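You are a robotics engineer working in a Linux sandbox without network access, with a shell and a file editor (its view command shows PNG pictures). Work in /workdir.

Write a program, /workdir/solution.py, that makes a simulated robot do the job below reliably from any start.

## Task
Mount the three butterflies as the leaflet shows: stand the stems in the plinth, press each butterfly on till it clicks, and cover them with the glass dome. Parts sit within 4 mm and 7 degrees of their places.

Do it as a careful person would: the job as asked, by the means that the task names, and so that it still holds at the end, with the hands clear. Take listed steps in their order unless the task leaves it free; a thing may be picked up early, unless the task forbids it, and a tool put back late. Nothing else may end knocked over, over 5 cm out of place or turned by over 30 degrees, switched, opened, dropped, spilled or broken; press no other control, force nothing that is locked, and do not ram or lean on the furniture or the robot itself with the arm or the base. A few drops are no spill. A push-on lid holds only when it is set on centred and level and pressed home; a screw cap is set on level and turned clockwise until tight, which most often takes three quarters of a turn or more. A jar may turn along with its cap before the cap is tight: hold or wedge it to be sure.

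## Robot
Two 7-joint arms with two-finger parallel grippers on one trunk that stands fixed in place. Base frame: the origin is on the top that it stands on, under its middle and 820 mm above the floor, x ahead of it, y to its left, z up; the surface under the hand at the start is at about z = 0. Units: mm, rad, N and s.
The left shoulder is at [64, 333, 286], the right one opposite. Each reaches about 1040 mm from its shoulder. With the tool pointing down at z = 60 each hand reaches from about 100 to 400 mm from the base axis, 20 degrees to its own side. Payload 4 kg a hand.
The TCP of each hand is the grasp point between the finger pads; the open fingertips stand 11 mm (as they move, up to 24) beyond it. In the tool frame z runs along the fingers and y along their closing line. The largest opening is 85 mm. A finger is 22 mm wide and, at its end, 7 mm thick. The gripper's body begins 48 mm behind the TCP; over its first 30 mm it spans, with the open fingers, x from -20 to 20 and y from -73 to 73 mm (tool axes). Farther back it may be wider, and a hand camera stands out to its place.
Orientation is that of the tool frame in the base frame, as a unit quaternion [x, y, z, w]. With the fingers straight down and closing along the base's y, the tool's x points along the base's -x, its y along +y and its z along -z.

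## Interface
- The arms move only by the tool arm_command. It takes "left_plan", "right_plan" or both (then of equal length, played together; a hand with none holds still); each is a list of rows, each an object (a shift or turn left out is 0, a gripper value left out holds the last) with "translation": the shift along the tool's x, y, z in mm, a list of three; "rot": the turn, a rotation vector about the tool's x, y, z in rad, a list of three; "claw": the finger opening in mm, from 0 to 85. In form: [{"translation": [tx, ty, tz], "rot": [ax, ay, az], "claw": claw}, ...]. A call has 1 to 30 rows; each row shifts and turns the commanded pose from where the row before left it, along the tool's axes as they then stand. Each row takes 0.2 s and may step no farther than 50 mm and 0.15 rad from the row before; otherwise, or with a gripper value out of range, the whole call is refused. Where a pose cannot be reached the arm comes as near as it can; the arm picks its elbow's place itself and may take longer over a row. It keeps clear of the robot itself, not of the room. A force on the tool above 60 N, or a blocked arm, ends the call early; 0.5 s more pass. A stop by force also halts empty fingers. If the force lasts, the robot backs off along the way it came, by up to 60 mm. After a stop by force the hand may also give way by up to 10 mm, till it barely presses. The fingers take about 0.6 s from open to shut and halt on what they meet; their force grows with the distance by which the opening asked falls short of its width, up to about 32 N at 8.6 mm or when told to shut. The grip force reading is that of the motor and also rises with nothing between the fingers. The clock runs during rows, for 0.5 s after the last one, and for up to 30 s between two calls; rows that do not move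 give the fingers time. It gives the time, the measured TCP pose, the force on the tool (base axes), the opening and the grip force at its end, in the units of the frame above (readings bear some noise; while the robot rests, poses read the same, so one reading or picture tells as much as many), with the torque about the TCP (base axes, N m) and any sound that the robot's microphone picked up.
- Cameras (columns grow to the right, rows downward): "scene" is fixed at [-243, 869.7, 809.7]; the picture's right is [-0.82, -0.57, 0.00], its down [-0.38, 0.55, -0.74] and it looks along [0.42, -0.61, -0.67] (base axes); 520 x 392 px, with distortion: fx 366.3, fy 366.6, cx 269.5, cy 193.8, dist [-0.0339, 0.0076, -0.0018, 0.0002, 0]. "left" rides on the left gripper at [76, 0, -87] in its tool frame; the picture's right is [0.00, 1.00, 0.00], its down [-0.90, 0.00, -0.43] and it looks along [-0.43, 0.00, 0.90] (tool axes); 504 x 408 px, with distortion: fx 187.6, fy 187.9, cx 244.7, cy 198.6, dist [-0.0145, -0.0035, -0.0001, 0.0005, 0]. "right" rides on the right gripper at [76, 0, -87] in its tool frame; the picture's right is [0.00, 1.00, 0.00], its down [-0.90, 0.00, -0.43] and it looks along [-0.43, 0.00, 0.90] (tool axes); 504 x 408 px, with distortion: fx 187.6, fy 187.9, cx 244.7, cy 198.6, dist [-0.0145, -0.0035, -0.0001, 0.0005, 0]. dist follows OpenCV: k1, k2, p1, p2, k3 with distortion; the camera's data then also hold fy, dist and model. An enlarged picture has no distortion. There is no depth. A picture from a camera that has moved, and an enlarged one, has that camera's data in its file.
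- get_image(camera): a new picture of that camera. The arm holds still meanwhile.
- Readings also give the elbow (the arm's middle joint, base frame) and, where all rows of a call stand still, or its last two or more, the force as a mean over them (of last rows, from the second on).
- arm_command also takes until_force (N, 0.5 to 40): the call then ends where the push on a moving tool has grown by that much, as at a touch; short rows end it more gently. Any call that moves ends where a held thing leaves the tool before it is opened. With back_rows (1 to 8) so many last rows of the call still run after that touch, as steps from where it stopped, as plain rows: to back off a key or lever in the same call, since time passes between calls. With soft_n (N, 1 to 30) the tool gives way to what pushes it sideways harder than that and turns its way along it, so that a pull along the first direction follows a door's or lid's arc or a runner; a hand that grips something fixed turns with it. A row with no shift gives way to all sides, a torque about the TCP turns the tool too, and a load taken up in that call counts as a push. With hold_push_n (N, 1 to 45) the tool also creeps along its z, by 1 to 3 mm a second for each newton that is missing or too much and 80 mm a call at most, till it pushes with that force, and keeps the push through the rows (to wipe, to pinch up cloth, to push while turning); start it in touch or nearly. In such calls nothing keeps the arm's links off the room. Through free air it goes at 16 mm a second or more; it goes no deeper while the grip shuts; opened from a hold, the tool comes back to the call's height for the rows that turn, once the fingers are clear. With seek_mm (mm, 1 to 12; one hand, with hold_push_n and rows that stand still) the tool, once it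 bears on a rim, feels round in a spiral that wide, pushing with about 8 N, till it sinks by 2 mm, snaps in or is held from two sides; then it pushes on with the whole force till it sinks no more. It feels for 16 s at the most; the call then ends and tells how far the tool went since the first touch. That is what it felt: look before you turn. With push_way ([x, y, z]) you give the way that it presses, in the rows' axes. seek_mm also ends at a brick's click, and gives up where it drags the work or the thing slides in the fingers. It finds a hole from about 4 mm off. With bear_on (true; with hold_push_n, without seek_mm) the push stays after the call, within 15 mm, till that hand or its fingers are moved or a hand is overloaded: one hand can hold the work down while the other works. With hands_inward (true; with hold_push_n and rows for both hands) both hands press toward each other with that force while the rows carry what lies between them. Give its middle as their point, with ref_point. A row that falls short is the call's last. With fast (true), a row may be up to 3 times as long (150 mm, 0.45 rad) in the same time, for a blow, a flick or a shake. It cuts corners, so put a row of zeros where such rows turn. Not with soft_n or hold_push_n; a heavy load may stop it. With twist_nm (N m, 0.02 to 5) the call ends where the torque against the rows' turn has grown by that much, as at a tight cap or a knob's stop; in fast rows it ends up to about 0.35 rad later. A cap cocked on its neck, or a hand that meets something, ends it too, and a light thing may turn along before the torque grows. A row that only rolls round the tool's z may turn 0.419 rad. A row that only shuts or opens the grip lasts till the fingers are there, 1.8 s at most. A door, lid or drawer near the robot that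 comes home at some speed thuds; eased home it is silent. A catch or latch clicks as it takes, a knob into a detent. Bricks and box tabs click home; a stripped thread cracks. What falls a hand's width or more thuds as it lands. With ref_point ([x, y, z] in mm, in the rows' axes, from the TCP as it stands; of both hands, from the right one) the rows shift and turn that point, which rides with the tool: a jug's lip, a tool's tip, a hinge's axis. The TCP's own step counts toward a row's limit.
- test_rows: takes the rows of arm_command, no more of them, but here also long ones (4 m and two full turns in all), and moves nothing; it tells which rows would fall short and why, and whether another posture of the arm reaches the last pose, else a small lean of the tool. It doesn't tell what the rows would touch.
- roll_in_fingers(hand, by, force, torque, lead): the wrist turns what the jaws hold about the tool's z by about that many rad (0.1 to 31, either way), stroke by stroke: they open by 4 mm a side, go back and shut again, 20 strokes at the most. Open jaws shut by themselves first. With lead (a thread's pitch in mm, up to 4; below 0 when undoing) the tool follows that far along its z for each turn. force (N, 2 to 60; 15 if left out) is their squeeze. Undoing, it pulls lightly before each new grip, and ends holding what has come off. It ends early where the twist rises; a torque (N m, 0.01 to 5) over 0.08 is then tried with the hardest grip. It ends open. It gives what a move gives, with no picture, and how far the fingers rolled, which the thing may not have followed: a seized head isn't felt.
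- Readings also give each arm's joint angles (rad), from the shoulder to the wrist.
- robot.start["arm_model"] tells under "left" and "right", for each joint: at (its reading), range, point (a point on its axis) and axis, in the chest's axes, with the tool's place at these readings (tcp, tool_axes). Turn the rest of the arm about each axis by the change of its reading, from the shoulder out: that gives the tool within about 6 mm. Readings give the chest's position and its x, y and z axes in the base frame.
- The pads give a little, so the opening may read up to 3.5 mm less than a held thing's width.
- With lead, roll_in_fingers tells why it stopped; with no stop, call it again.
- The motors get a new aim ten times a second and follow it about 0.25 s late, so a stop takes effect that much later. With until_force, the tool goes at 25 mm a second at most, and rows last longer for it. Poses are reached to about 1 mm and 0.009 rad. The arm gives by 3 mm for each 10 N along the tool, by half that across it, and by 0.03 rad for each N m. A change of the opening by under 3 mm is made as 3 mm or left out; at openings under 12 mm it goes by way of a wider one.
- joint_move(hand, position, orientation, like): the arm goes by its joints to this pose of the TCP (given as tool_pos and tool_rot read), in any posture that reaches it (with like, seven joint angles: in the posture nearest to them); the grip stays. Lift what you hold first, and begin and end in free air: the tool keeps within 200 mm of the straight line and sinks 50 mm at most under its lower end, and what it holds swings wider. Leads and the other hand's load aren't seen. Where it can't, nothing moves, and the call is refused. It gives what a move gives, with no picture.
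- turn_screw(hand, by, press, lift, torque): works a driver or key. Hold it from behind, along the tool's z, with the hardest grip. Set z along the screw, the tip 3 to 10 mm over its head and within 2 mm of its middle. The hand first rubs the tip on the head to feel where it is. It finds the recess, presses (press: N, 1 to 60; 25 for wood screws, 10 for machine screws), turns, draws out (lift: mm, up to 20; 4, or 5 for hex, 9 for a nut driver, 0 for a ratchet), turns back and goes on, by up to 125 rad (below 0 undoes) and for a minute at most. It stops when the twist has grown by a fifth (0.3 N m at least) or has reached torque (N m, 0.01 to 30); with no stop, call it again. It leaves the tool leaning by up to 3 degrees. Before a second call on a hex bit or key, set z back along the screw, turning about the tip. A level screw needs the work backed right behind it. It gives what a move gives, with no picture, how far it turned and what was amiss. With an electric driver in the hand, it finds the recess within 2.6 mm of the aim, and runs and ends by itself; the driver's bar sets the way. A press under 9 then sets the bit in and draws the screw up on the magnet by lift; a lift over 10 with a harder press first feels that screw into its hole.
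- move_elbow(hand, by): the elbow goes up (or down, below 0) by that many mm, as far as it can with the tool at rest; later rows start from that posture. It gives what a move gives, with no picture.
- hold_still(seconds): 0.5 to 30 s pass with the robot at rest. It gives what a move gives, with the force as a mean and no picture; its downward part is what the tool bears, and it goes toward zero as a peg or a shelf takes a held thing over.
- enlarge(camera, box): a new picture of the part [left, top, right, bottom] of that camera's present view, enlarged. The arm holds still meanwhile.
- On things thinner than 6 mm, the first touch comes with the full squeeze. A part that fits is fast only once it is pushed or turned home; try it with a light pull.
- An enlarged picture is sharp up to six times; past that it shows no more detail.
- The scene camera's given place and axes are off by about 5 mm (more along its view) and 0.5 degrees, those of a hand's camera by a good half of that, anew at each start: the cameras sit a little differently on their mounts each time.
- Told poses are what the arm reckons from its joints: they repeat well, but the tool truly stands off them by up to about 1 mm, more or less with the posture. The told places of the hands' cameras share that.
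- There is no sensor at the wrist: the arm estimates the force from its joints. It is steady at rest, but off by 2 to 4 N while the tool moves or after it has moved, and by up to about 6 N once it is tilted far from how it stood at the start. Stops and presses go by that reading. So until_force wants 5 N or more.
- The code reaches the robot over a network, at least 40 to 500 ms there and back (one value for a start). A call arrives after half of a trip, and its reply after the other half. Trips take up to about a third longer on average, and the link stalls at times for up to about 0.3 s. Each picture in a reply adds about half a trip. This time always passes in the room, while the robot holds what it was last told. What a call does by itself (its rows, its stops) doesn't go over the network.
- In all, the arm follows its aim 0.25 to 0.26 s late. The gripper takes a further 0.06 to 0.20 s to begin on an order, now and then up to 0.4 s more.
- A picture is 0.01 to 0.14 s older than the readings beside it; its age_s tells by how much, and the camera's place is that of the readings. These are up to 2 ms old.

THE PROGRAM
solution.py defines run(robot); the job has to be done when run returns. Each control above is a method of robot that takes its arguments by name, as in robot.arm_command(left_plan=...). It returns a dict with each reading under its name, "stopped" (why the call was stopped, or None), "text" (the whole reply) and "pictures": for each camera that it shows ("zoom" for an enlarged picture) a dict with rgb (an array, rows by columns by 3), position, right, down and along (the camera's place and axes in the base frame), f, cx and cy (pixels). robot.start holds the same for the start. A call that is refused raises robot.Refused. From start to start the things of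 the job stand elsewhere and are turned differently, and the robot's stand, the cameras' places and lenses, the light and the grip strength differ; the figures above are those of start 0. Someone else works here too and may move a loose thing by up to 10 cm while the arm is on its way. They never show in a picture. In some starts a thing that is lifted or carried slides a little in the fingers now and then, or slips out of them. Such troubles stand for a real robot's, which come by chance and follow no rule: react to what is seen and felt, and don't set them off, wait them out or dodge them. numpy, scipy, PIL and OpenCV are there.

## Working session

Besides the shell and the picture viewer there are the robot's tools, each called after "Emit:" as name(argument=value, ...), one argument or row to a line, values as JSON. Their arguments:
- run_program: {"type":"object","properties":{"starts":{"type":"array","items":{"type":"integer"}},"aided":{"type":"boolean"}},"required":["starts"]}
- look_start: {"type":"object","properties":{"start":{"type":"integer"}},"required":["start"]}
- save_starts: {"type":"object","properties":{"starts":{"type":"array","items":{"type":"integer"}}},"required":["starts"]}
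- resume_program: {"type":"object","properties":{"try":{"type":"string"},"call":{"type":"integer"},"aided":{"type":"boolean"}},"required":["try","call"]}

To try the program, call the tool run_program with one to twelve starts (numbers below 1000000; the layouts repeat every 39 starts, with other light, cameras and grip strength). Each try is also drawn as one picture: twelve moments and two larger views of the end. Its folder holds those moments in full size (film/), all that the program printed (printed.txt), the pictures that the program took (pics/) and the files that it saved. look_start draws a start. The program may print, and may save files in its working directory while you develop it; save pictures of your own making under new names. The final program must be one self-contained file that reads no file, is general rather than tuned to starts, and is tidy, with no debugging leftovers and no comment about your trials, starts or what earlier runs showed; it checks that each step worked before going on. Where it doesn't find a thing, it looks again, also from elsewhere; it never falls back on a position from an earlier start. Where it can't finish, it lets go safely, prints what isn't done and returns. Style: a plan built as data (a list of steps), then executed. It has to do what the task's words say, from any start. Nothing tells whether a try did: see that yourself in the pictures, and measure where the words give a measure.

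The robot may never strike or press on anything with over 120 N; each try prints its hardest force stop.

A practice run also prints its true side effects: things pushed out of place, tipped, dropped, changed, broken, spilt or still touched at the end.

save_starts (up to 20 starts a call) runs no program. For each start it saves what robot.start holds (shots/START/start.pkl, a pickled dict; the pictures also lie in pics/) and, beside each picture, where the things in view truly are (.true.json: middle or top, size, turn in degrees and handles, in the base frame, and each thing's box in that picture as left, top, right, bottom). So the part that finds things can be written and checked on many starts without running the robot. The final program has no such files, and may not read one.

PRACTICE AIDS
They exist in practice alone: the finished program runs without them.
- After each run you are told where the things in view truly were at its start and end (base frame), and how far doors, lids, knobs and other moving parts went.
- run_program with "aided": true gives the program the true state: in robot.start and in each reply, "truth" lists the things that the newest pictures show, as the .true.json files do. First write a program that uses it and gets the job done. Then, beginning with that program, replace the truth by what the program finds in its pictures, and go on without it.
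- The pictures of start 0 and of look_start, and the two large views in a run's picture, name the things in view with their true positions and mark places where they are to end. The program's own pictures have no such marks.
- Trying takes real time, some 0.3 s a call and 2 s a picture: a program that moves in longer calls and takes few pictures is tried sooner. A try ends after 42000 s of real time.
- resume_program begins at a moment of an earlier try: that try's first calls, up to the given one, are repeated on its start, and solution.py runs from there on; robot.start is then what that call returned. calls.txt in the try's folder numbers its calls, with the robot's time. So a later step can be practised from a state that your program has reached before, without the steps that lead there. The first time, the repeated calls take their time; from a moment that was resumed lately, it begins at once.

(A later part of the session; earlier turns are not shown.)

Emit:
run_program(
  starts=[63,64,65,66,67,68,69,73,74,75,76,77],
  aided=true,
)

```text
start 63: the program ran to its end; ended at 807 s after 497 calls; force stops 0; side effects: none; picture: runs/026_start63/film.png
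truly, at the start (base frame, mm): long brass stem middle [365.0, -153.0, 65.0], turned -90.0 degrees; medium brass stem middle [289.0, -153.0, 50.0], turned -90.0 degrees; short brass stem middle [403.0, -6.0, 31.0], turned 61.0 degrees; glass dome middle [305.0, -67.0, 98.0], turned 88.0 degrees; blue enamel butterfly middle [263.0, -371.0, 38.0], turned -90.0 degrees; orange enamel butterfly middle [347.0, -371.0, 38.0], turned -90.0 degrees; yellow enamel butterfly middle [305.0, -371.0, 38.0], turned -90.0 degrees; perfume bottle middle [574.0, -553.0, 510.0], turned -91.0 degrees; lavender oil bottle pump middle [399.0, -665.0, 157.0], slid to -0.0 (shut 0.0, open 14.0); oil diffuser plug middle [668.0, -590.0, 260.0], turned -90.0 degrees; perfume bottle middle [589.0, -483.0, 515.0], turned -92.0 degrees; perfume bottle stopper middle [574.0, -553.0, 544.0], turned -91.0 degrees; nail lamp plug middle [668.0, -100.0, 260.0], turned -90.0 degrees; wax warmer plug middle [668.0, 100.0, 260.0], turned -90.0 degrees; oil diffuser lid middle [540.0, -650.0, 108.0], turned to -0.0 degrees (shut 0.0, open 100.0); battery charger plug middle [668.0, -455.0, 260.0], turned -90.0 degrees
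truly, at the end (base frame, mm): long brass stem middle [346.0, -255.0, 67.0], turned -90.0 degrees; medium brass stem middle [314.0, -238.0, 52.0], turned 165.0 degrees; short brass stem middle [314.0, -273.0, 37.0], turned 120.0 degrees; glass dome middle [326.0, -256.0, 114.0], turned 89.0 degrees; blue enamel butterfly middle [346.0, -255.0, 131.0], turned -90.0 degrees; orange enamel butterfly middle [314.0, -238.0, 101.0], turned -90.0 degrees; yellow enamel butterfly middle [314.0, -273.0, 71.0], turned -91.0 degrees; lavender oil bottle pump middle [399.0, -665.0, 157.0], slid to -0.0 (shut 0.0, open 14.0); hair dryer switch middle [363.0, 313.0, 48.0], turned to -0.0 degrees (shut 0.0, open 50.0); roller heater lid middle [534.0, 265.0, 102.0], turned to -0.0 degrees (shut 0.0, open 95.0); hair dryer middle [345.0, 280.0, 36.0], turned -90.0 degrees; curling wand switch middle [285.0, -480.0, 44.0], turned to -0.0 degrees (shut 0.0, open 50.0); lavender oil bottle middle [405.0, -665.0, 67.0], turned -90.0 degrees; perfume bottle middle [574.0, -553.0, 510.0], turned -91.0 degrees; curling wand middle [290.0, -580.0, 18.0], turned -90.0 degrees; roller heater switch middle [465.0, 190.0, 28.0], turned to -0.0 degrees (shut 0.0, open 50.0)
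truly, parts that move: lavender oil bottle pump slides from 0 (shut) to 14 (open) mm: -0 at the start, -0 to -0 on the way, -0 at the end; oil diffuser lid turns from 0 (shut) to 100 (open) degrees: -0 at the start, -0 to -0 on the way, -0 at the end; curling wand switch turns from 0 (shut) to 50 (open) degrees: -0 at the start, -0 to -0 on the way, -0 at the end; wax heat dial turns from 0 (shut) to 140 (open) degrees: 0 at the start, 0 to 0 on the way, 0 at the end; nail lamp button slides from 0 (shut) to 3 (open) mm: -0 at the start, -0 to -0 on the way, -0 at the end; roller heater switch turns from 0 (shut) to 50 (open) degrees: -0 at the start, -0 to -0 on the way, -0 at the end; roller heater lid turns from 0 (shut) to 95 (open) degrees: -0 at the start, -0 to -0 on the way, -0 at the end; hair dryer switch turns from 0 (shut) to 50 (open) degrees: -0 at the start, -0 to -0 on the way, -0 at the end

start 64: the program ran to its end; ended at 710 s after 470 calls; force stops 0; side effects: none; picture: runs/026_start64/film.png
truly, at the start (base frame, mm): long brass stem middle [315.0, -203.0, 65.0], turned -90.0 degrees; medium brass stem middle [239.0, -203.0, 50.0], turned -90.0 degrees; short brass stem middle [289.0, -20.0, 23.0], turned 162.0 degrees; glass dome middle [200.0, -110.0, 98.0], turned 75.0 degrees; blue enamel butterfly middle [358.0, -153.0, 12.0], turned 66.0 degrees; orange enamel butterfly middle [297.0, -421.0, 38.0], turned -90.0 degrees; yellow enamel butterfly middle [255.0, -421.0, 38.0], turned -90.0 degrees; wax warmer plug middle [618.0, 50.0, 260.0], turned -90.0 degrees; nail lamp plug middle [618.0, -150.0, 260.0], turned -90.0 degrees; wax warmer cord middle [604.0, 61.0, 83.0]; nail lamp cord middle [603.0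, -142.0, 81.0]; perfume bottle middle [539.0, -533.0, 515.0], turned -92.0 degrees; perfume bottle middle [524.0, -603.0, 510.0], turned -91.0 degrees; perfume bottle middle [543.0, -467.0, 517.0], turned -98.0 degrees; wax warmer middle [475.0, -10.0, 38.0], turned -90.0 degrees; lavender oil bottle pump middle [349.0, -715.0, 157.0], slid to -0.0 (shut 0.0, open 14.0)
truly, at the end (base frame, mm): long brass stem middle [296.0, -305.0, 67.0], turned -91.0 degrees; medium brass stem middle [265.0, -288.0, 52.0], turned -75.0 degrees; short brass stem middle [264.0, -324.0, 37.0], turned 139.0 degrees; glass dome middle [275.0, -306.0, 114.0], turned 75.0 degrees; blue enamel butterfly middle [296.0, -306.0, 131.0], turned -91.0 degrees; orange enamel butterfly middle [265.0, -288.0, 101.0], turned 89.0 degrees; yellow enamel butterfly middle [264.0, -324.0, 71.0], turned -90.0 degrees; lavender oil bottle pump middle [349.0, -715.0, 157.0], slid to -0.0 (shut 0.0, open 14.0); hair dryer switch middle [313.0, 263.0, 48.0], turned to -0.0 degrees (shut 0.0, open 50.0); roller heater lid middle [484.0, 215.0, 102.0], turned to -0.0 degrees (shut 0.0, open 95.0); hair dryer middle [295.0, 230.0, 36.0], turned -90.0 degrees; curling wand switch middle [235.0, -530.0, 44.0], turned to -0.0 degrees (shut 0.0, open 50.0); lavender oil bottle middle [355.0, -715.0, 67.0], turned -90.0 degrees; perfume bottle middle [524.0, -603.0, 510.0], turned -91.0 degrees; curling wand middle [240.0, -630.0, 18.0], turned -90.0 degrees; roller heater switch middle [415.0, 140.0, 28.0], turned to -0.0 degrees (shut 0.0, open 50.0)
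truly, parts that move: lavender oil bottle pump slides from 0 (shut) to 14 (open) mm: -0 at the start, -0 to -0 on the way, -0 at the end; wax heat dial turns from 0 (shut) to 140 (open) degrees: 0 at the start, 0 to 0 on the way, 0 at the end; ring box lid turns from 0 (shut) to 115 (open) degrees: -0 at the start, -0 to -0 on the way, -0 at the end; curling wand switch turns from 0 (shut) to 50 (open) degrees: -0 at the start, -0 to -0 on the way, -0 at the end; nail lamp button slides from 0 (shut) to 3 (open) mm: -0 at the start, -0 to -0 on the way, -0 at the end; roller heater switch turns from 0 (shut) to 50 (open) degrees: -0 at the start, -0 to -0 on the way, -0 at the end; roller heater lid turns from 0 (shut) to 95 (open) degrees: -0 at the start, -0 to -0 on the way, -0 at the end; hair dryer switch turns from 0 (shut) to 50 (open) degrees: -0 at the start, -0 to -0 on the way, -0 at the end

start 65: the program ran to its end; ended at 581 s after 436 calls; force stops 0; side effects: none; picture: runs/026_start65/film.png
truly, at the start (base frame, mm): long brass stem middle [315.0, -203.0, 65.0], turned -90.0 degrees; medium brass stem middle [239.0, -203.0, 50.0], turned -90.0 degrees; short brass stem middle [277.0, -203.0, 35.0], turned -90.0 degrees; glass dome middle [307.0, -76.0, 98.0], turned -120.0 degrees; blue enamel butterfly middle [213.0, -421.0, 38.0], turned -90.0 degrees; orange enamel butterfly middle [297.0, -421.0, 38.0], turned -90.0 degrees; yellow enamel butterfly middle [255.0, -421.0, 38.0], turned -90.0 degrees; perfume bottle middle [539.0, -533.0, 515.0], turned -92.0 degrees; battery charger plug middle [618.0, -505.0, 260.0], turned -90.0 degrees; perfume bottle middle [543.0, -466.0, 517.0], turned -98.0 degrees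; nail lamp plug middle [618.0, -150.0, 260.0], turned -90.0 degrees; wax warmer plug middle [618.0, 50.0, 260.0], turned -90.0 degrees; curling wand plug middle [618.0, -440.0, 260.0], turned -90.0 degrees; oil diffuser plug middle [618.0, -640.0, 260.0], turned -90.0 degrees; ring box middle [550.0, -371.0, 497.0], turned -88.0 degrees; ring box lid middle [549.0, -371.0, 519.0], turned to -0.0 degrees (shut 0.0, open 115.0)
truly, at the end (base frame, mm): long brass stem middle [297.0, -306.0, 67.0], turned -90.0 degrees; medium brass stem middle [265.0, -288.0, 52.0], turned -105.0 degrees; short brass stem middle [265.0, -324.0, 37.0], turned -1.0 degrees; glass dome middle [276.0, -306.0, 114.0], turned -122.0 degrees; blue enamel butterfly middle [297.0, -307.0, 131.0], turned -89.0 degrees; orange enamel butterfly middle [265.0, -288.0, 101.0], turned 88.0 degrees; yellow enamel butterfly middle [265.0, -324.0, 71.0], turned -91.0 degrees; lavender oil bottle pump middle [349.0, -715.0, 157.0], slid to -0.0 (shut 0.0, open 14.0); hair dryer switch middle [313.0, 263.0, 48.0], turned to -0.0 degrees (shut 0.0, open 50.0); roller heater lid middle [484.0, 215.0, 102.0], turned to -0.0 degrees (shut 0.0, open 95.0); hair dryer middle [295.0, 230.0, 36.0], turned -90.0 degrees; curling wand switch middle [235.0, -530.0, 44.0], turned to -0.0 degrees (shut 0.0, open 50.0); lavender oil bottle middle [355.0, -715.0, 67.0], turned -90.0 degrees; perfume bottle middle [524.0, -603.0, 510.0], turned -91.0 degrees; curling wand middle [240.0, -630.0, 18.0], turned -90.0 degrees; roller heater switch middle [415.0, 140.0, 28.0], turned to -0.0 degrees (shut 0.0, open 50.0)
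truly, parts that move: ring box lid turns from 0 (shut) to 115 (open) degrees: -0 at the start, -0 to -0 on the way, -0 at the end; lavender oil bottle pump slides from 0 (shut) to 14 (open) mm: -0 at the start, -0 to -0 on the way, -0 at the end; wax heat dial turns from 0 (shut) to 140 (open) degrees: 0 at the start, 0 to 0 on the way, 0 at the end; curling wand switch turns from 0 (shut) to 50 (open) degrees: -0 at the start, -0 to -0 on the way, -0 at the end; oil diffuser lid turns from 0 (shut) to 100 (open) degrees: -0 at the start, -0 to -0 on the way, -0 at the end; nail lamp button slides from 0 (shut) to 3 (open) mm: -0 at the start, -0 to -0 on the way, -0 at the end; roller heater switch turns from 0 (shut) to 50 (open) degrees: -0 at the start, -0 to -0 on the way, -0 at the end; roller heater lid turns from 0 (shut) to 95 (open) degrees: -0 at the start, -0 to -0 on the way, -0 at the end

start 66: the program ran to its end; ended at 702 s after 526 calls; force stops 0; side effects: none; picture: runs/026_start66/film.png
truly, at the start (base frame, mm): long brass stem middle [315.0, -203.0, 65.0], turned -90.0 degrees; medium brass stem middle [239.0, -203.0, 50.0], turned -90.0 degrees; short brass stem middle [196.0, -183.0, 31.0], turned -165.0 degrees; glass dome middle [274.0, -71.0, 98.0], turned -75.0 degrees; blue enamel butterfly middle [213.0, -421.0, 38.0], turned -90.0 degrees; orange enamel butterfly middle [297.0, -421.0, 38.0], turned -90.0 degrees; yellow enamel butterfly middle [255.0, -421.0, 38.0], turned -90.0 degrees; curling wand plug middle [618.0, -440.0, 260.0], turned -90.0 degrees; battery charger plug middle [618.0, -505.0, 260.0], turned -90.0 degrees; toothbrush charger plug middle [618.0, -350.0, 260.0], turned -90.0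 degrees; wax heat dial middle [387.0, -10.0, 40.0], turned to 0.0 degrees (shut 0.0, open 140.0); curling wand cord middle [500.0, -446.0, 49.0]; perfume bottle middle [543.0, -466.0, 517.0], turned -98.0 degrees; oil diffuser plug middle [618.0, -640.0, 260.0], turned -90.0 degrees; nail lamp plug middle [618.0, -150.0, 260.0], turned -90.0 degrees; battery charger cord middle [600.0, -489.0, 86.0]
truly, at the end (base frame, mm): long brass stem middle [297.0, -306.0, 67.0], turned -90.0 degrees; medium brass stem middle [264.0, -288.0, 52.0], turned -120.0 degrees; short brass stem middle [265.0, -325.0, 37.0], turned 165.0 degrees; glass dome middle [276.0, -305.0, 114.0], turned -105.0 degrees; blue enamel butterfly middle [297.0, -306.0, 131.0], turned -87.0 degrees; orange enamel butterfly middle [264.0, -288.0, 101.0], turned 90.0 degrees; yellow enamel butterfly middle [265.0, -325.0, 71.0], turned -89.0 degrees; lavender oil bottle pump middle [349.0, -715.0, 157.0], slid to -0.0 (shut 0.0, open 14.0); hair dryer switch middle [313.0, 263.0, 48.0], turned to -0.0 degrees (shut 0.0, open 50.0); roller heater lid middle [484.0, 215.0, 102.0], turned to -0.0 degrees (shut 0.0, open 95.0); hair dryer middle [295.0, 230.0, 36.0], turned -90.0 degrees; lavender oil bottle middle [355.0, -715.0, 67.0], turned -90.0 degrees; curling wand switch middle [235.0, -530.0, 44.0], turned to -0.0 degrees (shut 0.0, open 50.0); curling wand middle [240.0, -630.0, 18.0], turned -90.0 degrees; roller heater switch middle [415.0, 140.0, 28.0], turned to -0.0 degrees (shut 0.0, open 50.0); oil diffuser lid middle [490.0, -700.0, 108.0], turned to -0.0 degrees (shut 0.0, open 100.0)
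truly, parts that move: wax heat dial turns from 0 (shut) to 140 (open) degrees: 0 at the start, 0 to 0 on the way, 0 at the end; nail lamp button slides from 0 (shut) to 3 (open) mm: -0 at the start, -0 to -0 on the way, -0 at the end; sprung minus contact slides from 0 (shut) to 4 (open) mm: -0 at the start, -0 to -0 on the way, -0 at the end; ring box lid turns from 0 (shut) to 115 (open) degrees: -0 at the start, -0 to -0 on the way, -0 at the end; curling wand switch turns from 0 (shut) to 50 (open) degrees: -0 at the start, -0 to -0 on the way, -0 at the end; lavender oil bottle pump slides from 0 (shut) to 14 (open) mm: -0 at the start, -0 to -0 on the way, -0 at the end; oil diffuser lid turns from 0 (shut) to 100 (open) degrees: -0 at the start, -0 to -0 on the way, -0 at the end; roller heater switch turns from 0 (shut) to 50 (open) degrees: -0 at the start, -0 to -0 on the way, -0 at the end

start 67: the program ran to its end; ended at 762 s after 535 calls; force stops 0; side effects: none; picture: runs/026_start67/film.png
truly, at the start (base frame, mm): long brass stem middle [315.0, -203.0, 65.0], turned -90.0 degrees; medium brass stem middle [239.0, -203.0, 50.0], turned -90.0 degrees; short brass stem middle [211.0, -219.0, 31.0], turned -58.0 degrees; glass dome middle [319.0, -58.0, 98.0], turned -97.0 degrees; blue enamel butterfly middle [213.0, -421.0, 38.0], turned -90.0 degrees; orange enamel butterfly middle [297.0, -421.0, 38.0], turned -90.0 degrees; yellow enamel butterfly middle [255.0, -421.0, 38.0], turned -90.0 degrees; lavender oil bottle pump middle [349.0, -715.0, 157.0], slid to -0.0 (shut 0.0, open 14.0); wax warmer plug middle [618.0, 50.0, 260.0], turned -90.0 degrees; nail lamp plug middle [618.0, -150.0, 260.0], turned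 -90.0 degrees; curling wand switch middle [235.0, -530.0, 44.0], turned to -0.0 degrees (shut 0.0, open 50.0); rechargeable cell middle [341.0, -531.0, 8.0], turned -70.0 degrees; oil diffuser lid middle [490.0, -700.0, 108.0], turned to -0.0 degrees (shut 0.0, open 100.0); lavender oil bottle middle [355.0, -715.0, 67.0], turned -90.0 degrees; curling wand cord middle [500.0, -446.0, 49.0]; battery charger middle [478.0, -540.0, 14.0], turned -90.0 degrees
truly, at the end (base frame, mm): long brass stem middle [296.0, -305.0, 67.0], turned -89.0 degrees; medium brass stem middle [265.0, -288.0, 52.0], turned -130.0 degrees; short brass stem middle [265.0, -324.0, 37.0], turned 19.0 degrees; glass dome middle [276.0, -306.0, 114.0], turned -98.0 degrees; blue enamel butterfly middle [296.0, -306.0, 131.0], turned -89.0 degrees; orange enamel butterfly middle [265.0, -288.0, 101.0], turned 93.0 degrees; yellow enamel butterfly middle [265.0, -324.0, 71.0], turned -88.0 degrees; lavender oil bottle pump middle [349.0, -715.0, 157.0], slid to -0.0 (shut 0.0, open 14.0); hair dryer switch middle [313.0, 263.0, 48.0], turned to -0.0 degrees (shut 0.0, open 50.0); roller heater lid middle [484.0, 215.0, 102.0], turned to -0.0 degrees (shut 0.0, open 95.0); hair dryer middle [295.0, 230.0, 36.0], turned -90.0 degrees; curling wand switch middle [235.0, -530.0, 44.0], turned to -0.0 degrees (shut 0.0, open 50.0); lavender oil bottle middle [355.0, -715.0, 67.0], turned -90.0 degrees; curling wand middle [240.0, -630.0, 18.0], turned -90.0 degrees; roller heater switch middle [415.0, 140.0, 28.0], turned to -0.0 degrees (shut 0.0, open 50.0); oil diffuser lid middle [490.0, -700.0, 108.0], turned to -0.0 degrees (shut 0.0, open 100.0)
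truly, parts that move: lavender oil bottle pump slides from 0 (shut) to 14 (open) mm: -0 at the start, -0 to -0 on the way, -0 at the end; curling wand switch turns from 0 (shut) to 50 (open) degrees: -0 at the start, -0 to -0 on the way, -0 at the end; oil diffuser lid turns from 0 (shut) to 100 (open) degrees: -0 at the start, -0 to -0 on the way, -0 at the end; wax heat dial turns from 0 (shut) to 140 (open) degrees: 0 at the start, 0 to 0 on the way, 0 at the end; nail lamp button slides from 0 (shut) to 3 (open) mm: -0 at the start, -0 to -0 on the way, -0 at the end; roller heater switch turns from 0 (shut) to 50 (open) degrees: -0 at the start, -0 to -0 on the way, -0 at the end; roller heater lid turns from 0 (shut) to 95 (open) degrees: -0 at the start, -0 to -0 on the way, -0 at the end; hair dryer switch turns from 0 (shut) to 50 (open) degrees: -0 at the start, -0 to -0 on the way, -0 at the end

start 68: the program ran to its end; ended at 630 s after 455 calls; force stops 0; side effects: none; picture: runs/026_start68/film.png
truly, at the start (base frame, mm): long brass stem middle [315.0, -203.0, 65.0], turned -90.0 degrees; medium brass stem middle [239.0, -203.0, 50.0], turned -90.0 degrees; short brass stem middle [207.0, -171.0, 31.0], turned 74.0 degrees; glass dome middle [233.0, -24.0, 95.0], turned 67.0 degrees; blue enamel butterfly middle [213.0, -421.0, 38.0], turned -90.0 degrees; orange enamel butterfly middle [297.0, -421.0, 38.0], turned -90.0 degrees; yellow enamel butterfly middle [255.0, -421.0, 38.0], turned -90.0 degrees; lavender oil bottle pump middle [349.0, -715.0, 157.0], slid to -0.0 (shut 0.0, open 14.0); lavender oil bottle middle [355.0, -715.0, 67.0], turned -90.0 degrees; wax warmer plug middle [618.0, 50.0, 260.0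], turned -90.0 degrees; nail lamp plug middle [618.0, -150.0, 260.0], turned -90.0 degrees; make-up lamp switch middle [618.0, -240.0, 375.0], turned to 50.0 degrees (shut 0.0, open 50.0); rose face cloth middle [39.0, -768.0, 3.0], its own corners [[150.0, -904.0, 3.0], [175.0, -666.0, 3.0], [-65.0, -638.0, 3.0], [-90.0, -876.0, 3.0]], 100% lying open; curling wand middle [240.0, -630.0, 18.0], turned -90.0 degrees; oil diffuser lid middle [490.0, -700.0, 108.0], turned to -0.0 degrees (shut 0.0, open 100.0); curling wand switch middle [235.0, -530.0, 44.0], turned to -0.0 degrees (shut 0.0, open 50.0)
truly, at the end (base frame, mm): long brass stem middle [296.0, -306.0, 67.0], turned -90.0 degrees; medium brass stem middle [265.0, -288.0, 52.0], turned -120.0 degrees; short brass stem middle [265.0, -323.0, 37.0], turned 45.0 degrees; glass dome middle [277.0, -305.0, 114.0], turned 66.0 degrees; blue enamel butterfly middle [296.0, -306.0, 131.0], turned -89.0 degrees; orange enamel butterfly middle [265.0, -288.0, 101.0], turned 90.0 degrees; yellow enamel butterfly middle [265.0, -323.0, 71.0], turned -91.0 degrees; lavender oil bottle pump middle [349.0, -715.0, 157.0], slid to -0.0 (shut 0.0, open 14.0); hair dryer switch middle [313.0, 263.0, 48.0], turned to -0.0 degrees (shut 0.0, open 50.0); roller heater lid middle [484.0, 215.0, 102.0], turned to -0.0 degrees (shut 0.0, open 95.0); hair dryer middle [295.0, 230.0, 36.0], turned -90.0 degrees; curling wand switch middle [235.0, -530.0, 44.0], turned to -0.0 degrees (shut 0.0, open 50.0); lavender oil bottle middle [355.0, -715.0, 67.0], turned -90.0 degrees; curling wand middle [240.0, -630.0, 18.0], turned -90.0 degrees; roller heater switch middle [415.0, 140.0, 28.0], turned to -0.0 degrees (shut 0.0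, open 50.0); oil diffuser lid middle [490.0, -700.0, 108.0], turned to -0.0 degrees (shut 0.0, open 100.0)
truly, parts that move: lavender oil bottle pump slides from 0 (shut) to 14 (open) mm: -0 at the start, -0 to -0 on the way, -0 at the end; make-up lamp switch turns from 0 (shut) to 50 (open) degrees: 50 at the start, 50 to 50 on the way, 50 at the end; oil diffuser lid turns from 0 (shut) to 100 (open) degrees: -0 at the start, -0 to -0 on the way, -0 at the end; curling wand switch turns from 0 (shut) to 50 (open) degrees: -0 at the start, -0 to -0 on the way, -0 at the end; wax heat dial turns from 0 (shut) to 140 (open) degrees: 0 at the start, 0 to 0 on the way, 0 at the end; nail lamp button slides from 0 (shut) to 3 (open) mm: -0 at the start, -0 to -0 on the way, -0 at the end; roller heater switch turns from 0 (shut) to 50 (open) degrees: -0 at the start, -0 to -0 on the way, -0 at the end; roller heater lid turns from 0 (shut) to 95 (open) degrees: -0 at the start, -0 to -0 on the way, -0 at the end

start 69: the program ran to its end; ended at 610 s after 409 calls; force stops 0; side effects: none; picture: runs/026_start69/film.png
truly, at the start (base frame, mm): long brass stem middle [315.0, -203.0, 65.0], turned -90.0 degrees; medium brass stem middle [239.0, -203.0, 50.0], turned -90.0 degrees; short brass stem middle [344.0, -101.0, 31.0], turned -127.0 degrees; glass dome middle [245.0, -86.0, 98.0], turned -14.0 degrees; blue enamel butterfly middle [213.0, -421.0, 38.0], turned -90.0 degrees; orange enamel butterfly middle [297.0, -421.0, 38.0], turned -90.0 degrees; yellow enamel butterfly middle [255.0, -421.0, 38.0], turned -90.0 degrees; nail lamp plug middle [618.0, -150.0, 260.0], turned -90.0 degrees; battery charger plug middle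 [618.0, -505.0, 260.0], turned -90.0 degrees; wax warmer plug middle [618.0, 50.0, 260.0], turned -90.0 degrees; curling wand plug middle [618.0, -440.0, 260.0], turned -90.0 degrees; make-up lamp switch middle [618.0, -240.0, 375.0], turned to 50.0 degrees (shut 0.0, open 50.0); oil diffuser plug middle [618.0, -640.0, 260.0], turned -90.0 degrees; toothbrush charger plug middle [618.0, -350.0, 260.0], turned -90.0 degrees; lavender oil bottle pump middle [349.0, -715.0, 157.0], slid to -0.0 (shut 0.0, open 14.0); curling wand cord middle [500.0, -447.0, 49.0]
truly, at the end (base frame, mm): long brass stem middle [295.0, -306.0, 67.0], turned -90.0 degrees; medium brass stem middle [264.0, -287.0, 52.0], turned -75.0 degrees; short brass stem middle [264.0, -324.0, 37.0], turned 71.0 degrees; glass dome middle [275.0, -307.0, 114.0], turned -15.0 degrees; blue enamel butterfly middle [296.0, -306.0, 131.0], turned -90.0 degrees; orange enamel butterfly middle [264.0, -287.0, 101.0], turned -89.0 degrees; yellow enamel butterfly middle [264.0, -324.0, 71.0], turned -89.0 degrees; lavender oil bottle pump middle [349.0, -715.0, 157.0], slid to -0.0 (shut 0.0, open 14.0); hair dryer switch middle [313.0, 263.0, 48.0], turned to -0.0 degrees (shut 0.0, open 50.0); roller heater lid middle [484.0, 215.0, 102.0], turned to -0.0 degrees (shut 0.0, open 95.0); hair dryer middle [295.0, 230.0, 36.0], turned -90.0 degrees; lavender oil bottle middle [355.0, -715.0, 67.0], turned -90.0 degrees; curling wand switch middle [235.0, -530.0, 44.0], turned to -0.0 degrees (shut 0.0, open 50.0); curling wand middle [240.0, -630.0, 18.0], turned -90.0 degrees; roller heater switch middle [415.0, 140.0, 28.0], turned to -0.0 degrees (shut 0.0, open 50.0); oil diffuser lid middle [490.0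, -700.0, 108.0], turned to -0.0 degrees (shut 0.0, open 100.0)
truly, parts that move: make-up lamp switch turns from 0 (shut) to 50 (open) degrees: 50 at the start, 50 to 50 on the way, 50 at the end; lavender oil bottle pump slides from 0 (shut) to 14 (open) mm: -0 at the start, -0 to -0 on the way, -0 at the end; wax heat dial turns from 0 (shut) to 140 (open) degrees: 0 at the start, 0 to 0 on the way, 0 at the end; oil diffuser lid turns from 0 (shut) to 100 (open) degrees: -0 at the start, -0 to -0 on the way, -0 at the end; curling wand switch turns from 0 (shut) to 50 (open) degrees: -0 at the start, -0 to -0 on the way, -0 at the end; nail lamp button slides from 0 (shut) to 3 (open) mm: -0 at the start, -0 to -0 on the way, -0 at the end; roller heater switch turns from 0 (shut) to 50 (open) degrees: -0 at the start, -0 to -0 on the way, -0 at the end; roller heater lid turns from 0 (shut) to 95 (open) degrees: -0 at the start, -0 to -0 on the way, -0 at the end

start 73: the program ran to its end; ended at 667 s after 416 calls; force stops 0; side effects: none; picture: runs/026_start73/film.png
truly, at the start (base frame, mm): long brass stem middle [315.0, -203.0, 65.0], turned -90.0 degrees; medium brass stem middle [239.0, -203.0, 50.0], turned -90.0 degrees; short brass stem middle [277.0, -203.0, 35.0], turned -90.0 degrees; glass dome middle [242.0, -86.0, 98.0], turned -53.0 degrees; blue enamel butterfly middle [181.0, -240.0, 11.0], turned -88.0 degrees; orange enamel butterfly middle [297.0, -421.0, 38.0], turned -90.0 degrees; yellow enamel butterfly middle [255.0, -421.0, 38.0], turned -90.0 degrees; nail lamp plug middle [618.0, -150.0, 260.0], turned -90.0 degrees; wax warmer plug middle [618.0, 50.0, 260.0], turned -90.0 degrees; oil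 diffuser plug middle [618.0, -640.0, 260.0], turned -90.0 degrees; lavender oil bottle pump middle [349.0, -715.0, 157.0], slid to -0.0 (shut 0.0, open 14.0); make-up lamp switch middle [618.0, -240.0, 375.0], turned to 50.0 degrees (shut 0.0, open 50.0); oil diffuser lid middle [490.0, -700.0, 108.0], turned to -0.0 degrees (shut 0.0, open 100.0); battery charger plug middle [618.0, -505.0, 260.0], turned -90.0 degrees; perfume bottle middle [524.0, -603.0, 510.0], turned -91.0 degrees; curling wand plug middle [618.0, -440.0, 260.0], turned -90.0 degrees
truly, at the end (base frame, mm): long brass stem middle [316.0, -176.0, 26.0], turned 38.0 degrees; medium brass stem middle [239.0, -203.0, 50.0], turned -90.0 degrees; short brass stem middle [277.0, -203.0, 35.0], turned -90.0 degrees; glass dome middle [242.0, -86.0, 98.0], turned -53.0 degrees; blue enamel butterfly middle [181.0, -240.0, 11.0], turned -89.0 degrees; orange enamel butterfly middle [297.0, -421.0, 38.0], turned -90.0 degrees; yellow enamel butterfly middle [255.0, -421.0, 38.0], turned -90.0 degrees; lavender oil bottle pump middle [349.0, -715.0, 157.0], slid to -0.0 (shut 0.0, open 14.0); hair dryer switch middle [313.0, 263.0, 48.0], turned to -0.0 degrees (shut 0.0, open 50.0); roller heater lid middle [484.0, 215.0, 102.0], turned to -0.0 degrees (shut 0.0, open 95.0); hair dryer middle [295.0, 230.0, 36.0], turned -90.0 degrees; curling wand switch middle [235.0, -530.0, 44.0], turned to -0.0 degrees (shut 0.0, open 50.0); lavender oil bottle middle [355.0, -715.0, 67.0], turned -90.0 degrees; perfume bottle middle [524.0, -603.0, 510.0], turned -91.0 degrees; curling wand middle [240.0, -630.0, 18.0], turned -90.0 degrees; roller heater switch middle [415.0, 140.0, 28.0], turned to -0.0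 degrees (shut 0.0, open 50.0)
truly, parts that move: lavender oil bottle pump slides from 0 (shut) to 14 (open) mm: -0 at the start, -0 to -0 on the way, -0 at the end; make-up lamp switch turns from 0 (shut) to 50 (open) degrees: 50 at the start, 50 to 50 on the way, 50 at the end; oil diffuser lid turns from 0 (shut) to 100 (open) degrees: -0 at the start, -0 to -0 on the way, -0 at the end; wax heat dial turns from 0 (shut) to 140 (open) degrees: 0 at the start, 0 to 0 on the way, 0 at the end; curling wand switch turns from 0 (shut) to 50 (open) degrees: -0 at the start, -0 to -0 on the way, -0 at the end; ring box lid turns from 0 (shut) to 115 (open) degrees: -0 at the start, -0 to -0 on the way, -0 at the end; nail lamp button slides from 0 (shut) to 3 (open) mm: -0 at the start, -0 to -0 on the way, -0 at the end; roller heater switch turns from 0 (shut) to 50 (open) degrees: -0 at the start, -0 to -0 on the way, -0 at the end

start 74: the program ran to its end; ended at 635 s after 444 calls; force stops 0; side effects: none; picture: runs/026_start74/film.png
truly, at the start (base frame, mm): long brass stem middle [315.0, -203.0, 65.0], turned -90.0 degrees; medium brass stem middle [239.0, -203.0, 50.0], turned -90.0 degrees; short brass stem middle [303.0, -33.0, 23.0], turned -100.0 degrees; glass dome middle [275.0, -112.0, 98.0], turned -90.0 degrees; blue enamel butterfly middle [185.0, -187.0, 10.0], turned 102.0 degrees; orange enamel butterfly middle [297.0, -421.0, 38.0], turned -90.0 degrees; yellow enamel butterfly middle [184.0, -336.0, 10.0], turned 108.0 degrees; nail lamp plug middle [618.0, -150.0, 260.0], turned -90.0 degrees; wax warmer plug middle [618.0, 50.0, 260.0], turned -90.0 degrees; lavender oil bottle pump middle [349.0,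 -715.0, 157.0], slid to -0.0 (shut 0.0, open 14.0); oil diffuser plug middle [618.0, -640.0, 260.0], turned -90.0 degrees; oil diffuser lid middle [490.0, -700.0, 108.0], turned to -0.0 degrees (shut 0.0, open 100.0); battery charger plug middle [618.0, -505.0, 260.0], turned -90.0 degrees; perfume bottle middle [524.0, -603.0, 510.0], turned -91.0 degrees; nail lamp cord middle [603.0, -142.0, 81.0]; perfume bottle middle [530.0, -658.0, 521.0], turned -89.0 degrees
truly, at the end (base frame, mm): long brass stem middle [296.0, -306.0, 67.0], turned -75.0 degrees; medium brass stem middle [265.0, -287.0, 52.0], turned -30.0 degrees; short brass stem middle [264.0, -325.0, 37.0], turned 124.0 degrees; glass dome middle [275.0, -112.0, 98.0], turned -90.0 degrees; blue enamel butterfly middle [185.0, -187.0, 10.0], turned 102.0 degrees; orange enamel butterfly middle [297.0, -421.0, 38.0], turned -90.0 degrees; yellow enamel butterfly middle [184.0, -336.0, 10.0], turned 108.0 degrees; display plinth middle [275.0, -306.0, 21.0], turned -90.0 degrees; butterfly parts board middle [275.0, -250.0, 13.0], turned -90.0 degrees; curling wand switch middle [235.0, -530.0, 44.0], turned to -0.0 degrees (shut 0.0, open 50.0); lavender oil bottle pump middle [349.0, -715.0, 157.0], slid to -0.0 (shut 0.0, open 14.0); curling wand middle [240.0, -630.0, 18.0], turned -90.0 degrees; rechargeable cell middle [340.0, -531.0, 8.0], turned -70.0 degrees; lavender oil bottle middle [355.0, -715.0, 67.0], turned -90.0 degrees; perfume bottle middle [524.0, -603.0, 510.0], turned -91.0 degrees; perfume bottle middle [530.0, -658.0, 521.0], turned -89.0 degrees
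truly, parts that move: lavender oil bottle pump slides from 0 (shut) to 14 (open) mm: -0 at the start, -0 to -0 on the way, -0 at the end; oil diffuser lid turns from 0 (shut) to 100 (open) degrees: -0 at the start, -0 to -0 on the way, -0 at the end; wax heat dial turns from 0 (shut) to 140 (open) degrees: 0 at the start, 0 to 0 on the way, 0 at the end; curling wand switch turns from 0 (shut) to 50 (open) degrees: -0 at the start, -0 to -0 on the way, -0 at the end; ring box lid turns from 0 (shut) to 115 (open) degrees: -0 at the start, -0 to -0 on the way, -0 at the end; nail lamp button slides from 0 (shut) to 3 (open) mm: -0 at the start, -0 to -0 on the way, -0 at the end; roller heater switch turns from 0 (shut) to 50 (open) degrees: -0 at the start, -0 to -0 on the way, -0 at the end; roller heater lid turns from 0 (shut) to 95 (open) degrees: -0 at the start, -0 to -0 on the way, -0 at the end

start 75: the program ran to its end; ended at 876 s after 675 calls; force stops 0; side effects: none; picture: runs/026_start75/film.png
truly, at the start (base frame, mm): long brass stem middle [315.0, -253.0, 65.0], turned -90.0 degrees; medium brass stem middle [239.0, -253.0, 50.0], turned -90.0 degrees; short brass stem middle [325.0, -84.0, 23.0], turned 174.0 degrees; glass dome middle [225.0, -164.0, 98.0], turned 80.0 degrees; blue enamel butterfly middle [213.0, -471.0, 38.0], turned -90.0 degrees; orange enamel butterfly middle [297.0, -471.0, 38.0], turned -90.0 degrees; yellow enamel butterfly middle [255.0, -471.0, 38.0], turned -90.0 degrees; oil diffuser plug middle [618.0, -690.0, 260.0], turned -90.0 degrees; wax warmer plug middle [618.0, 0.0, 260.0], turned -90.0 degrees; battery charger plug middle [618.0, -555.0, 260.0], turned -90.0 degrees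; lavender oil bottle pump middle [349.0, -765.0, 157.0], slid to -0.0 (shut 0.0, open 14.0); perfume bottle middle [524.0, -653.0, 510.0], turned -91.0 degrees; oil diffuser lid middle [490.0, -750.0, 108.0], turned to -0.0 degrees (shut 0.0, open 100.0); curling wand plug middle [618.0, -490.0, 260.0], turned -90.0 degrees; perfume bottle middle [539.0, -583.0, 515.0], turned -92.0 degrees; perfume bottle middle [543.0, -517.0, 517.0], turned -98.0 degrees
truly, at the end (base frame, mm): long brass stem middle [295.0, -355.0, 67.0], turned -68.0 degrees; medium brass stem middle [264.0, -337.0, 52.0], turned -45.0 degrees; short brass stem middle [264.0, -374.0, 37.0], turned -37.0 degrees; glass dome middle [275.0, -356.0, 114.0], turned 20.0 degrees; blue enamel butterfly middle [295.0, -355.0, 131.0], turned -91.0 degrees; orange enamel butterfly middle [264.0, -337.0, 101.0], turned -91.0 degrees; yellow enamel butterfly middle [264.0, -374.0, 71.0], turned -89.0 degrees; lavender oil bottle pump middle [349.0, -765.0, 157.0], slid to -0.0 (shut 0.0, open 14.0); hair dryer switch middle [313.0, 213.0, 48.0], turned to -0.0 degrees (shut 0.0, open 50.0); roller heater lid middle [484.0, 165.0, 102.0], turned to -0.0 degrees (shut 0.0, open 95.0); hair dryer middle [295.0, 180.0, 36.0], turned -90.0 degrees; curling wand switch middle [235.0, -580.0, 44.0], turned to -0.0 degrees (shut 0.0, open 50.0); lavender oil bottle middle [355.0, -765.0, 67.0], turned -90.0 degrees; perfume bottle middle [524.0, -653.0, 510.0], turned -91.0 degrees; curling wand middle [240.0, -680.0, 18.0], turned -90.0 degrees; roller heater switch middle [415.0, 90.0, 28.0], turned to -0.0 degrees (shut 0.0, open 50.0)
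truly, parts that move: lavender oil bottle pump slides from 0 (shut) to 14 (open) mm: -0 at the start, -0 to -0 on the way, -0 at the end; oil diffuser lid turns from 0 (shut) to 100 (open) degrees: -0 at the start, -0 to -0 on the way, -0 at the end; wax heat dial turns from 0 (shut) to 140 (open) degrees: 0 at the start, 0 to 0 on the way, 0 at the end; ring box lid turns from 0 (shut) to 115 (open) degrees: -0 at the start, -0 to -0 on the way, -0 at the end; nail lamp button slides from 0 (shut) to 3 (open) mm: -0 at the start, -0 to -0 on the way, -0 at the end; curling wand switch turns from 0 (shut) to 50 (open) degrees: -0 at the start, -0 to -0 on the way, -0 at the end; roller heater switch turns from 0 (shut) to 50 (open) degrees: -0 at the start, -0 to -0 on the way, -0 at the end; roller heater lid turns from 0 (shut) to 95 (open) degrees: -0 at the start, -0 to -0 on the way, -0 at the end

start 76: the program ran to its end; ended at 870 s after 448 calls; force stops 0; side effects: none; picture: runs/026_start76/film.png
truly, at the start (base frame, mm): long brass stem middle [315.0, -203.0, 65.0], turned -90.0 degrees; medium brass stem middle [239.0, -203.0, 50.0], turned -90.0 degrees; short brass stem middle [282.0, -19.0, 23.0], turned -78.0 degrees; glass dome middle [275.0, -112.0, 98.0], turned -90.0 degrees; blue enamel butterfly middle [189.0, -402.0, 15.0], turned 24.0 degrees; orange enamel butterfly middle [297.0, -421.0, 38.0], turned -90.0 degrees; yellow enamel butterfly middle [255.0, -421.0, 38.0], turned -90.0 degrees; nail lamp plug middle [618.0, -150.0, 260.0], turned -90.0 degrees; wax warmer plug middle [618.0, 50.0, 260.0], turned -90.0 degrees; lavender oil bottle pump middle [349.0, -715.0, 157.0], slid to -0.0 (shut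 0.0, open 14.0); perfume bottle middle [524.0, -603.0, 510.0], turned -91.0 degrees; perfume bottle middle [539.0, -533.0, 515.0], turned -92.0 degrees; battery charger plug middle [618.0, -505.0, 260.0], turned -90.0 degrees; oil diffuser plug middle [618.0, -640.0, 260.0], turned -90.0 degrees; perfume bottle middle [543.0, -467.0, 517.0], turned -98.0 degrees; nail lamp cord middle [603.0, -142.0, 81.0]
truly, at the end (base frame, mm): long brass stem middle [296.0, -305.0, 67.0], turned -76.0 degrees; medium brass stem middle [265.0, -288.0, 52.0], turned -30.0 degrees; short brass stem middle [264.0, -324.0, 37.0], turned 160.0 degrees; glass dome middle [277.0, -306.0, 114.0], turned -90.0 degrees; blue enamel butterfly middle [296.0, -305.0, 131.0], turned 89.0 degrees; orange enamel butterfly middle [265.0, -288.0, 101.0], turned -92.0 degrees; yellow enamel butterfly middle [264.0, -324.0, 71.0], turned -91.0 degrees; lavender oil bottle pump middle [349.0, -715.0, 157.0], slid to -0.0 (shut 0.0, open 14.0); hair dryer switch middle [313.0, 263.0, 48.0], turned to -0.0 degrees (shut 0.0, open 50.0); roller heater lid middle [484.0, 215.0, 102.0], turned to -0.0 degrees (shut 0.0, open 95.0); hair dryer middle [295.0, 230.0, 36.0], turned -90.0 degrees; curling wand switch middle [235.0, -530.0, 44.0], turned to -0.0 degrees (shut 0.0, open 50.0); lavender oil bottle middle [355.0, -715.0, 67.0], turned -90.0 degrees; perfume bottle middle [524.0, -603.0, 510.0], turned -91.0 degrees; curling wand middle [240.0, -630.0, 18.0], turned -90.0 degrees; roller heater switch middle [415.0, 140.0, 28.0], turned to -0.0 degrees (shut 0.0, open 50.0)
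truly, parts that move: lavender oil bottle pump slides from 0 (shut) to 14 (open) mm: -0 at the start, -0 to -0 on the way, -0 at the end; wax heat dial turns from 0 (shut) to 140 (open) degrees: 0 at the start, 0 to 0 on the way, 0 at the end; oil diffuser lid turns from 0 (shut) to 100 (open) degrees: -0 at the start, -0 to -0 on the way, -0 at the end; curling wand switch turns from 0 (shut) to 50 (open) degrees: -0 at the start, -0 to -0 on the way, -0 at the end; ring box lid turns from 0 (shut) to 115 (open) degrees: -0 at the start, -0 to -0 on the way, -0 at the end; nail lamp button slides from 0 (shut) to 3 (open) mm: -0 at the start, -0 to -0 on the way, -0 at the end; roller heater switch turns from 0 (shut) to 50 (open) degrees: -0 at the start, -0 to -0 on the way, -0 at the end; roller heater lid turns from 0 (shut) to 95 (open) degrees: -0 at the start, -0 to -0 on the way, -0 at the end

start 77: the program ran to its end; ended at 831 s after 469 calls; force stops 0; side effects: none; picture: runs/026_start77/film.png
truly, at the start (base frame, mm): long brass stem middle [315.0, -203.0, 65.0], turned -90.0 degrees; medium brass stem middle [239.0, -203.0, 50.0], turned -90.0 degrees; short brass stem middle [198.0, -162.0, 31.0], turned -145.0 degrees; glass dome middle [206.0, -39.0, 95.0], turned -13.0 degrees; blue enamel butterfly middle [213.0, -421.0, 38.0], turned -90.0 degrees; orange enamel butterfly middle [297.0, -421.0, 38.0], turned -90.0 degrees; yellow enamel butterfly middle [255.0, -421.0, 38.0], turned -90.0 degrees; oil diffuser plug middle [618.0, -640.0, 260.0], turned -90.0 degrees; battery charger plug middle [618.0, -505.0, 260.0], turned -90.0 degrees; wax warmer plug middle [618.0, 50.0, 260.0], turned -90.0 degrees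; oil diffuser lid middle [490.0, -700.0, 108.0], turned to -0.0 degrees (shut 0.0, open 100.0); lavender oil bottle pump middle [349.0, -715.0, 157.0], slid to -0.0 (shut 0.0, open 14.0); curling wand plug middle [618.0, -440.0, 260.0], turned -90.0 degrees; nail lamp plug middle [618.0, -150.0, 260.0], turned -90.0 degrees; oil diffuser cord middle [603.0, -629.0, 83.0]; battery charger cord middle [600.0, -489.0, 86.0]
truly, at the end (base frame, mm): long brass stem middle [296.0, -305.0, 67.0], turned -119.0 degrees; medium brass stem middle [265.0, -288.0, 52.0], turned 1.0 degrees; short brass stem middle [265.0, -324.0, 37.0], turned 122.0 degrees; glass dome middle [275.0, -306.0, 114.0], turned -14.0 degrees; blue enamel butterfly middle [296.0, -306.0, 131.0], turned -90.0 degrees; orange enamel butterfly middle [265.0, -288.0, 101.0], turned 91.0 degrees; yellow enamel butterfly middle [265.0, -324.0, 71.0], turned -90.0 degrees; lavender oil bottle pump middle [349.0, -715.0, 157.0], slid to -0.0 (shut 0.0, open 14.0); hair dryer switch middle [313.0, 263.0, 48.0], turned to -0.0 degrees (shut 0.0, open 50.0); roller heater lid middle [484.0, 215.0, 102.0], turned to -0.0 degrees (shut 0.0, open 95.0); hair dryer middle [295.0, 230.0, 36.0], turned -90.0 degrees; curling wand switch middle [235.0, -530.0, 44.0], turned to -0.0 degrees (shut 0.0, open 50.0); lavender oil bottle middle [355.0, -715.0, 67.0], turned -90.0 degrees; curling wand middle [240.0, -630.0, 18.0], turned -90.0 degrees; roller heater switch middle [415.0, 140.0, 28.0], turned to -0.0 degrees (shut 0.0, open 50.0); oil diffuser lid middle [490.0, -700.0, 108.0], turned to -0.0 degrees (shut 0.0, open 100.0)
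truly, parts that move: oil diffuser lid turns from 0 (shut) to 100 (open) degrees: -0 at the start, -0 to -0 on the way, -0 at the end; lavender oil bottle pump slides from 0 (shut) to 14 (open) mm: -0 at the start, -0 to -0 on the way, -0 at the end; wax heat dial turns from 0 (shut) to 140 (open) degrees: 0 at the start, 0 to 0 on the way, 0 at the end; curling wand switch turns from 0 (shut) to 50 (open) degrees: -0 at the start, -0 to -0 on the way, -0 at the end; nail lamp button slides from 0 (shut) to 3 (open) mm: -0 at the start, -0 to -0 on the way, -0 at the end; roller heater switch turns from 0 (shut) to 50 (open) degrees: -0 at the start, -0 to -0 on the way, -0 at the end; roller heater lid turns from 0 (shut) to 95 (open) degrees: -0 at the start, -0 to -0 on the way, -0 at the end; hair dryer switch turns from 0 (shut) to 50 (open) degrees: -0 at the start, -0 to -0 on the way, -0 at the end
```

```bash
cd /workdir && cat rep.py sh.sh lg.py && python3 rep.py 026 | cut -c1-220
```

```text
"""rep.py run-prefix: setbacks, weakest fits, largest errors"""
import sys,glob,pickle,re,numpy as np
from collections import defaultdict
np.set_printoptions(precision=1,suppress=True)
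for d in sorted(sum((glob.glob(f'/workdir/runs/{a}*') for a in sys.argv[1:]),[])):
    T=[l for l in open(d+'/printed.txt').read().split('\n') if l]
    print(d.split('/')[-1],'|',' | '.join(f'[{i+1}] '+l[:150] for i,l in enumerate(T) if not re.match(r'  #|F\d',l)))
    try: L=pickle.load(open(d+'/log.pkl','rb'))
    except Exception: continue
    W=defaultdict(lambda:(9,0))
    for k,e in enumerate(L):
        if 'find' not in e['tag'][0] and e['seen'].sum()>.3:
            key=e['tag'][0]+':'+e['name'].split()[0]; W[key]=min(W[key],(e['quality'],k))
    print('    weak:',', '.join(f'{a} {q:.2f} F{k}' for a,(q,k) in sorted(W.items(),key=lambda x:x[1]) if q<.56))
#!/bin/sh
# sh.sh run from to : the log without travel calls
grep -v -e '^\.\.\.' -e '^$' runs/$1*/printed.txt | sed -n "${2:-1},${3:-9999}p" | sed 's/stopped in row \([0-9]*\) ([a-z]* hand): the force on the tool changed by as much as was asked.*/TOUCH \1/; s/ butterfly//; s/ q7 [-0-9.]*//; s/  */ /g; s/{.until_force.: \([0-9]*\)}/uf\1/' | cut -c1-200
from dv import *
import os
class Log:
    def __init__(s,d):
        s.d=d if os.path.isdir(d) else glob.glob(f'/workdir/runs/{d}*')[0]
        s.L=pickle.load(open(s.d+'/log.pkl','rb')); s.files=sorted(glob.glob(s.d+'/pics/*zoom*.png'))
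    def sol(s,S): return [Solid(*x) for x in S]
    def view(s,spec,raw=False):
        i,eye,doubt,bl=spec; v=vload(s.files[i],doubt); v.blockers=s.sol(bl); v.id=i
        v.raw=v.eye
        if not raw: v.eye=eye
        return v
    def views(s,k,raw=False): return [s.view(x,raw) for x in s.L[k]['views']]
    def body(s,k,key='pose'): return Body(s.L[k]['name'],s.L[k][key])
    def ims(s,k,sc=2,crop=True,key='pose',extra=()):
        e=s.L[k]
        return [draw(v,[s.body(k,key)]+[s.body(j) for j in extra],sl,sc,s.sol(e['scenery']),crop) for v,sl in zip(s.views(k),e['slips'])]
if __name__=='__main__':
    g=Log(sys.argv[1]); sc=float(sys.argv[2]); ims=[]
    for k in sys.argv[3:]:
        ims+=g.ims(int(k.rstrip('f')),sc,not k.endswith('f'))
    sheet(ims)
026_start63 | [1] victims [np.str_('yellow butterfly')] | [243] DROP yellow butterfly [ 305.3 -370.6   52.8] tilt 0.2 yaw -0.1 | [247] Setback: dev drop | [529] The butterflies are mounted and covered. | [530] cpu 151 pi
    weak: 
026_start64 | [1] victims [np.str_('short stem')] | [196] DROP short stem [288.5 -19.7 121.2] tilt 0.2 yaw -0.1 | [200] Setback: dev drop | [502] The butterflies are mounted and covered. | [503] cpu 92 pics 155
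    weak: review:blue 0.54 F247
026_start65 | [1] victims [np.str_('orange butterfly')] | [266] DROP orange butterfly [ 297.4 -422.1  126.6] tilt 3.7 yaw -0.3 | [270] Setback: dev drop | [459] The butterflies are mounted and covered. | [460] cpu 61 pic
    weak: review:short 0.37 F199, review:medium 0.54 F200, review:blue 0.55 F196
026_start66 | [1] victims [np.str_('orange butterfly')] | [183] Setback: stopped in row 6 (left hand): the held thing left the tool; the commanded pose is now the measured one | [316] DROP orange butterfly [ 298.1 -422.8
    weak: review:medium 0.52 F274, review:short 0.52 F273
026_start67 | [1] victims [np.str_('medium stem')] | [146] DROP medium stem [ 259.9 -271.5   46.6] tilt 0.4 yaw -23.5 | [150] Setback: dev drop | [390] Setback: the yellow butterfly does not sit right | [573] The butterf
    weak: fit_held:medium 0.19 F140, fit_held:orange 0.24 F187, review:blue 0.53 F277
026_start68 | [1] victims [np.str_('short stem')] | [189] DROP short stem [ 207.8 -172.3   38.8] tilt 0.4 yaw 0.1 | [193] Setback: dev drop | [486] The butterflies are mounted and covered. | [487] cpu 64 pics 149
    weak: review:short 0.46 F216, review:blue 0.56 F213
026_start69 | [1] victims [np.str_('yellow butterfly')] | [452] The butterflies are mounted and covered. | [453] cpu 62 pics 126
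    weak: fit_held:long 0.40 F103
026_start73 | [1] victims [np.str_('long stem')] | [106] DROP long stem [ 306.  -255.2   45.9] tilt 0.2 yaw 0.1 | [110] Setback: dev drop | [162] Setback: cannot find the long stem | [235] Setback: cannot find the long s
    weak: check_on:long 0.29 F123
026_start74 | [1] victims [np.str_('blue butterfly')] | [229] Setback: the left arm has fallen short | [261] Setback: the left arm has fallen short | [292] Setback: the left arm has fallen short | [325] Setback: the left
    weak: 
026_start75 | [1] victims [np.str_('long stem')] | [117] DROP long stem [ 304.3 -305.1   46. ] tilt 0.0 yaw -7.9 | [121] Setback: dev drop | [292] Setback: the right arm has fallen short | [324] Setback: the right arm ha
    weak: check_on:long 0.10 F120
026_start76 | [1] victims [np.str_('medium stem')] | [153] DROP medium stem [ 239.6 -202.9   25. ] tilt 0.3 yaw -0.1 | [157] Setback: dev drop | [481] The butterflies are mounted and covered. | [482] cpu 98 pics 152
    weak: fit_held:medium 0.19 F159, review:short 0.47 F243, review:long 0.50 F245
026_start77 | [1] victims [np.str_('long stem')] | [117] DROP long stem [ 304.3 -261.8   45.5] tilt 0.2 yaw 0.1 | [121] Setback: dev drop | [510] The butterflies are mounted and covered. | [511] cpu 77 pics 156
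    weak: check_on:long 0.07 F118
```

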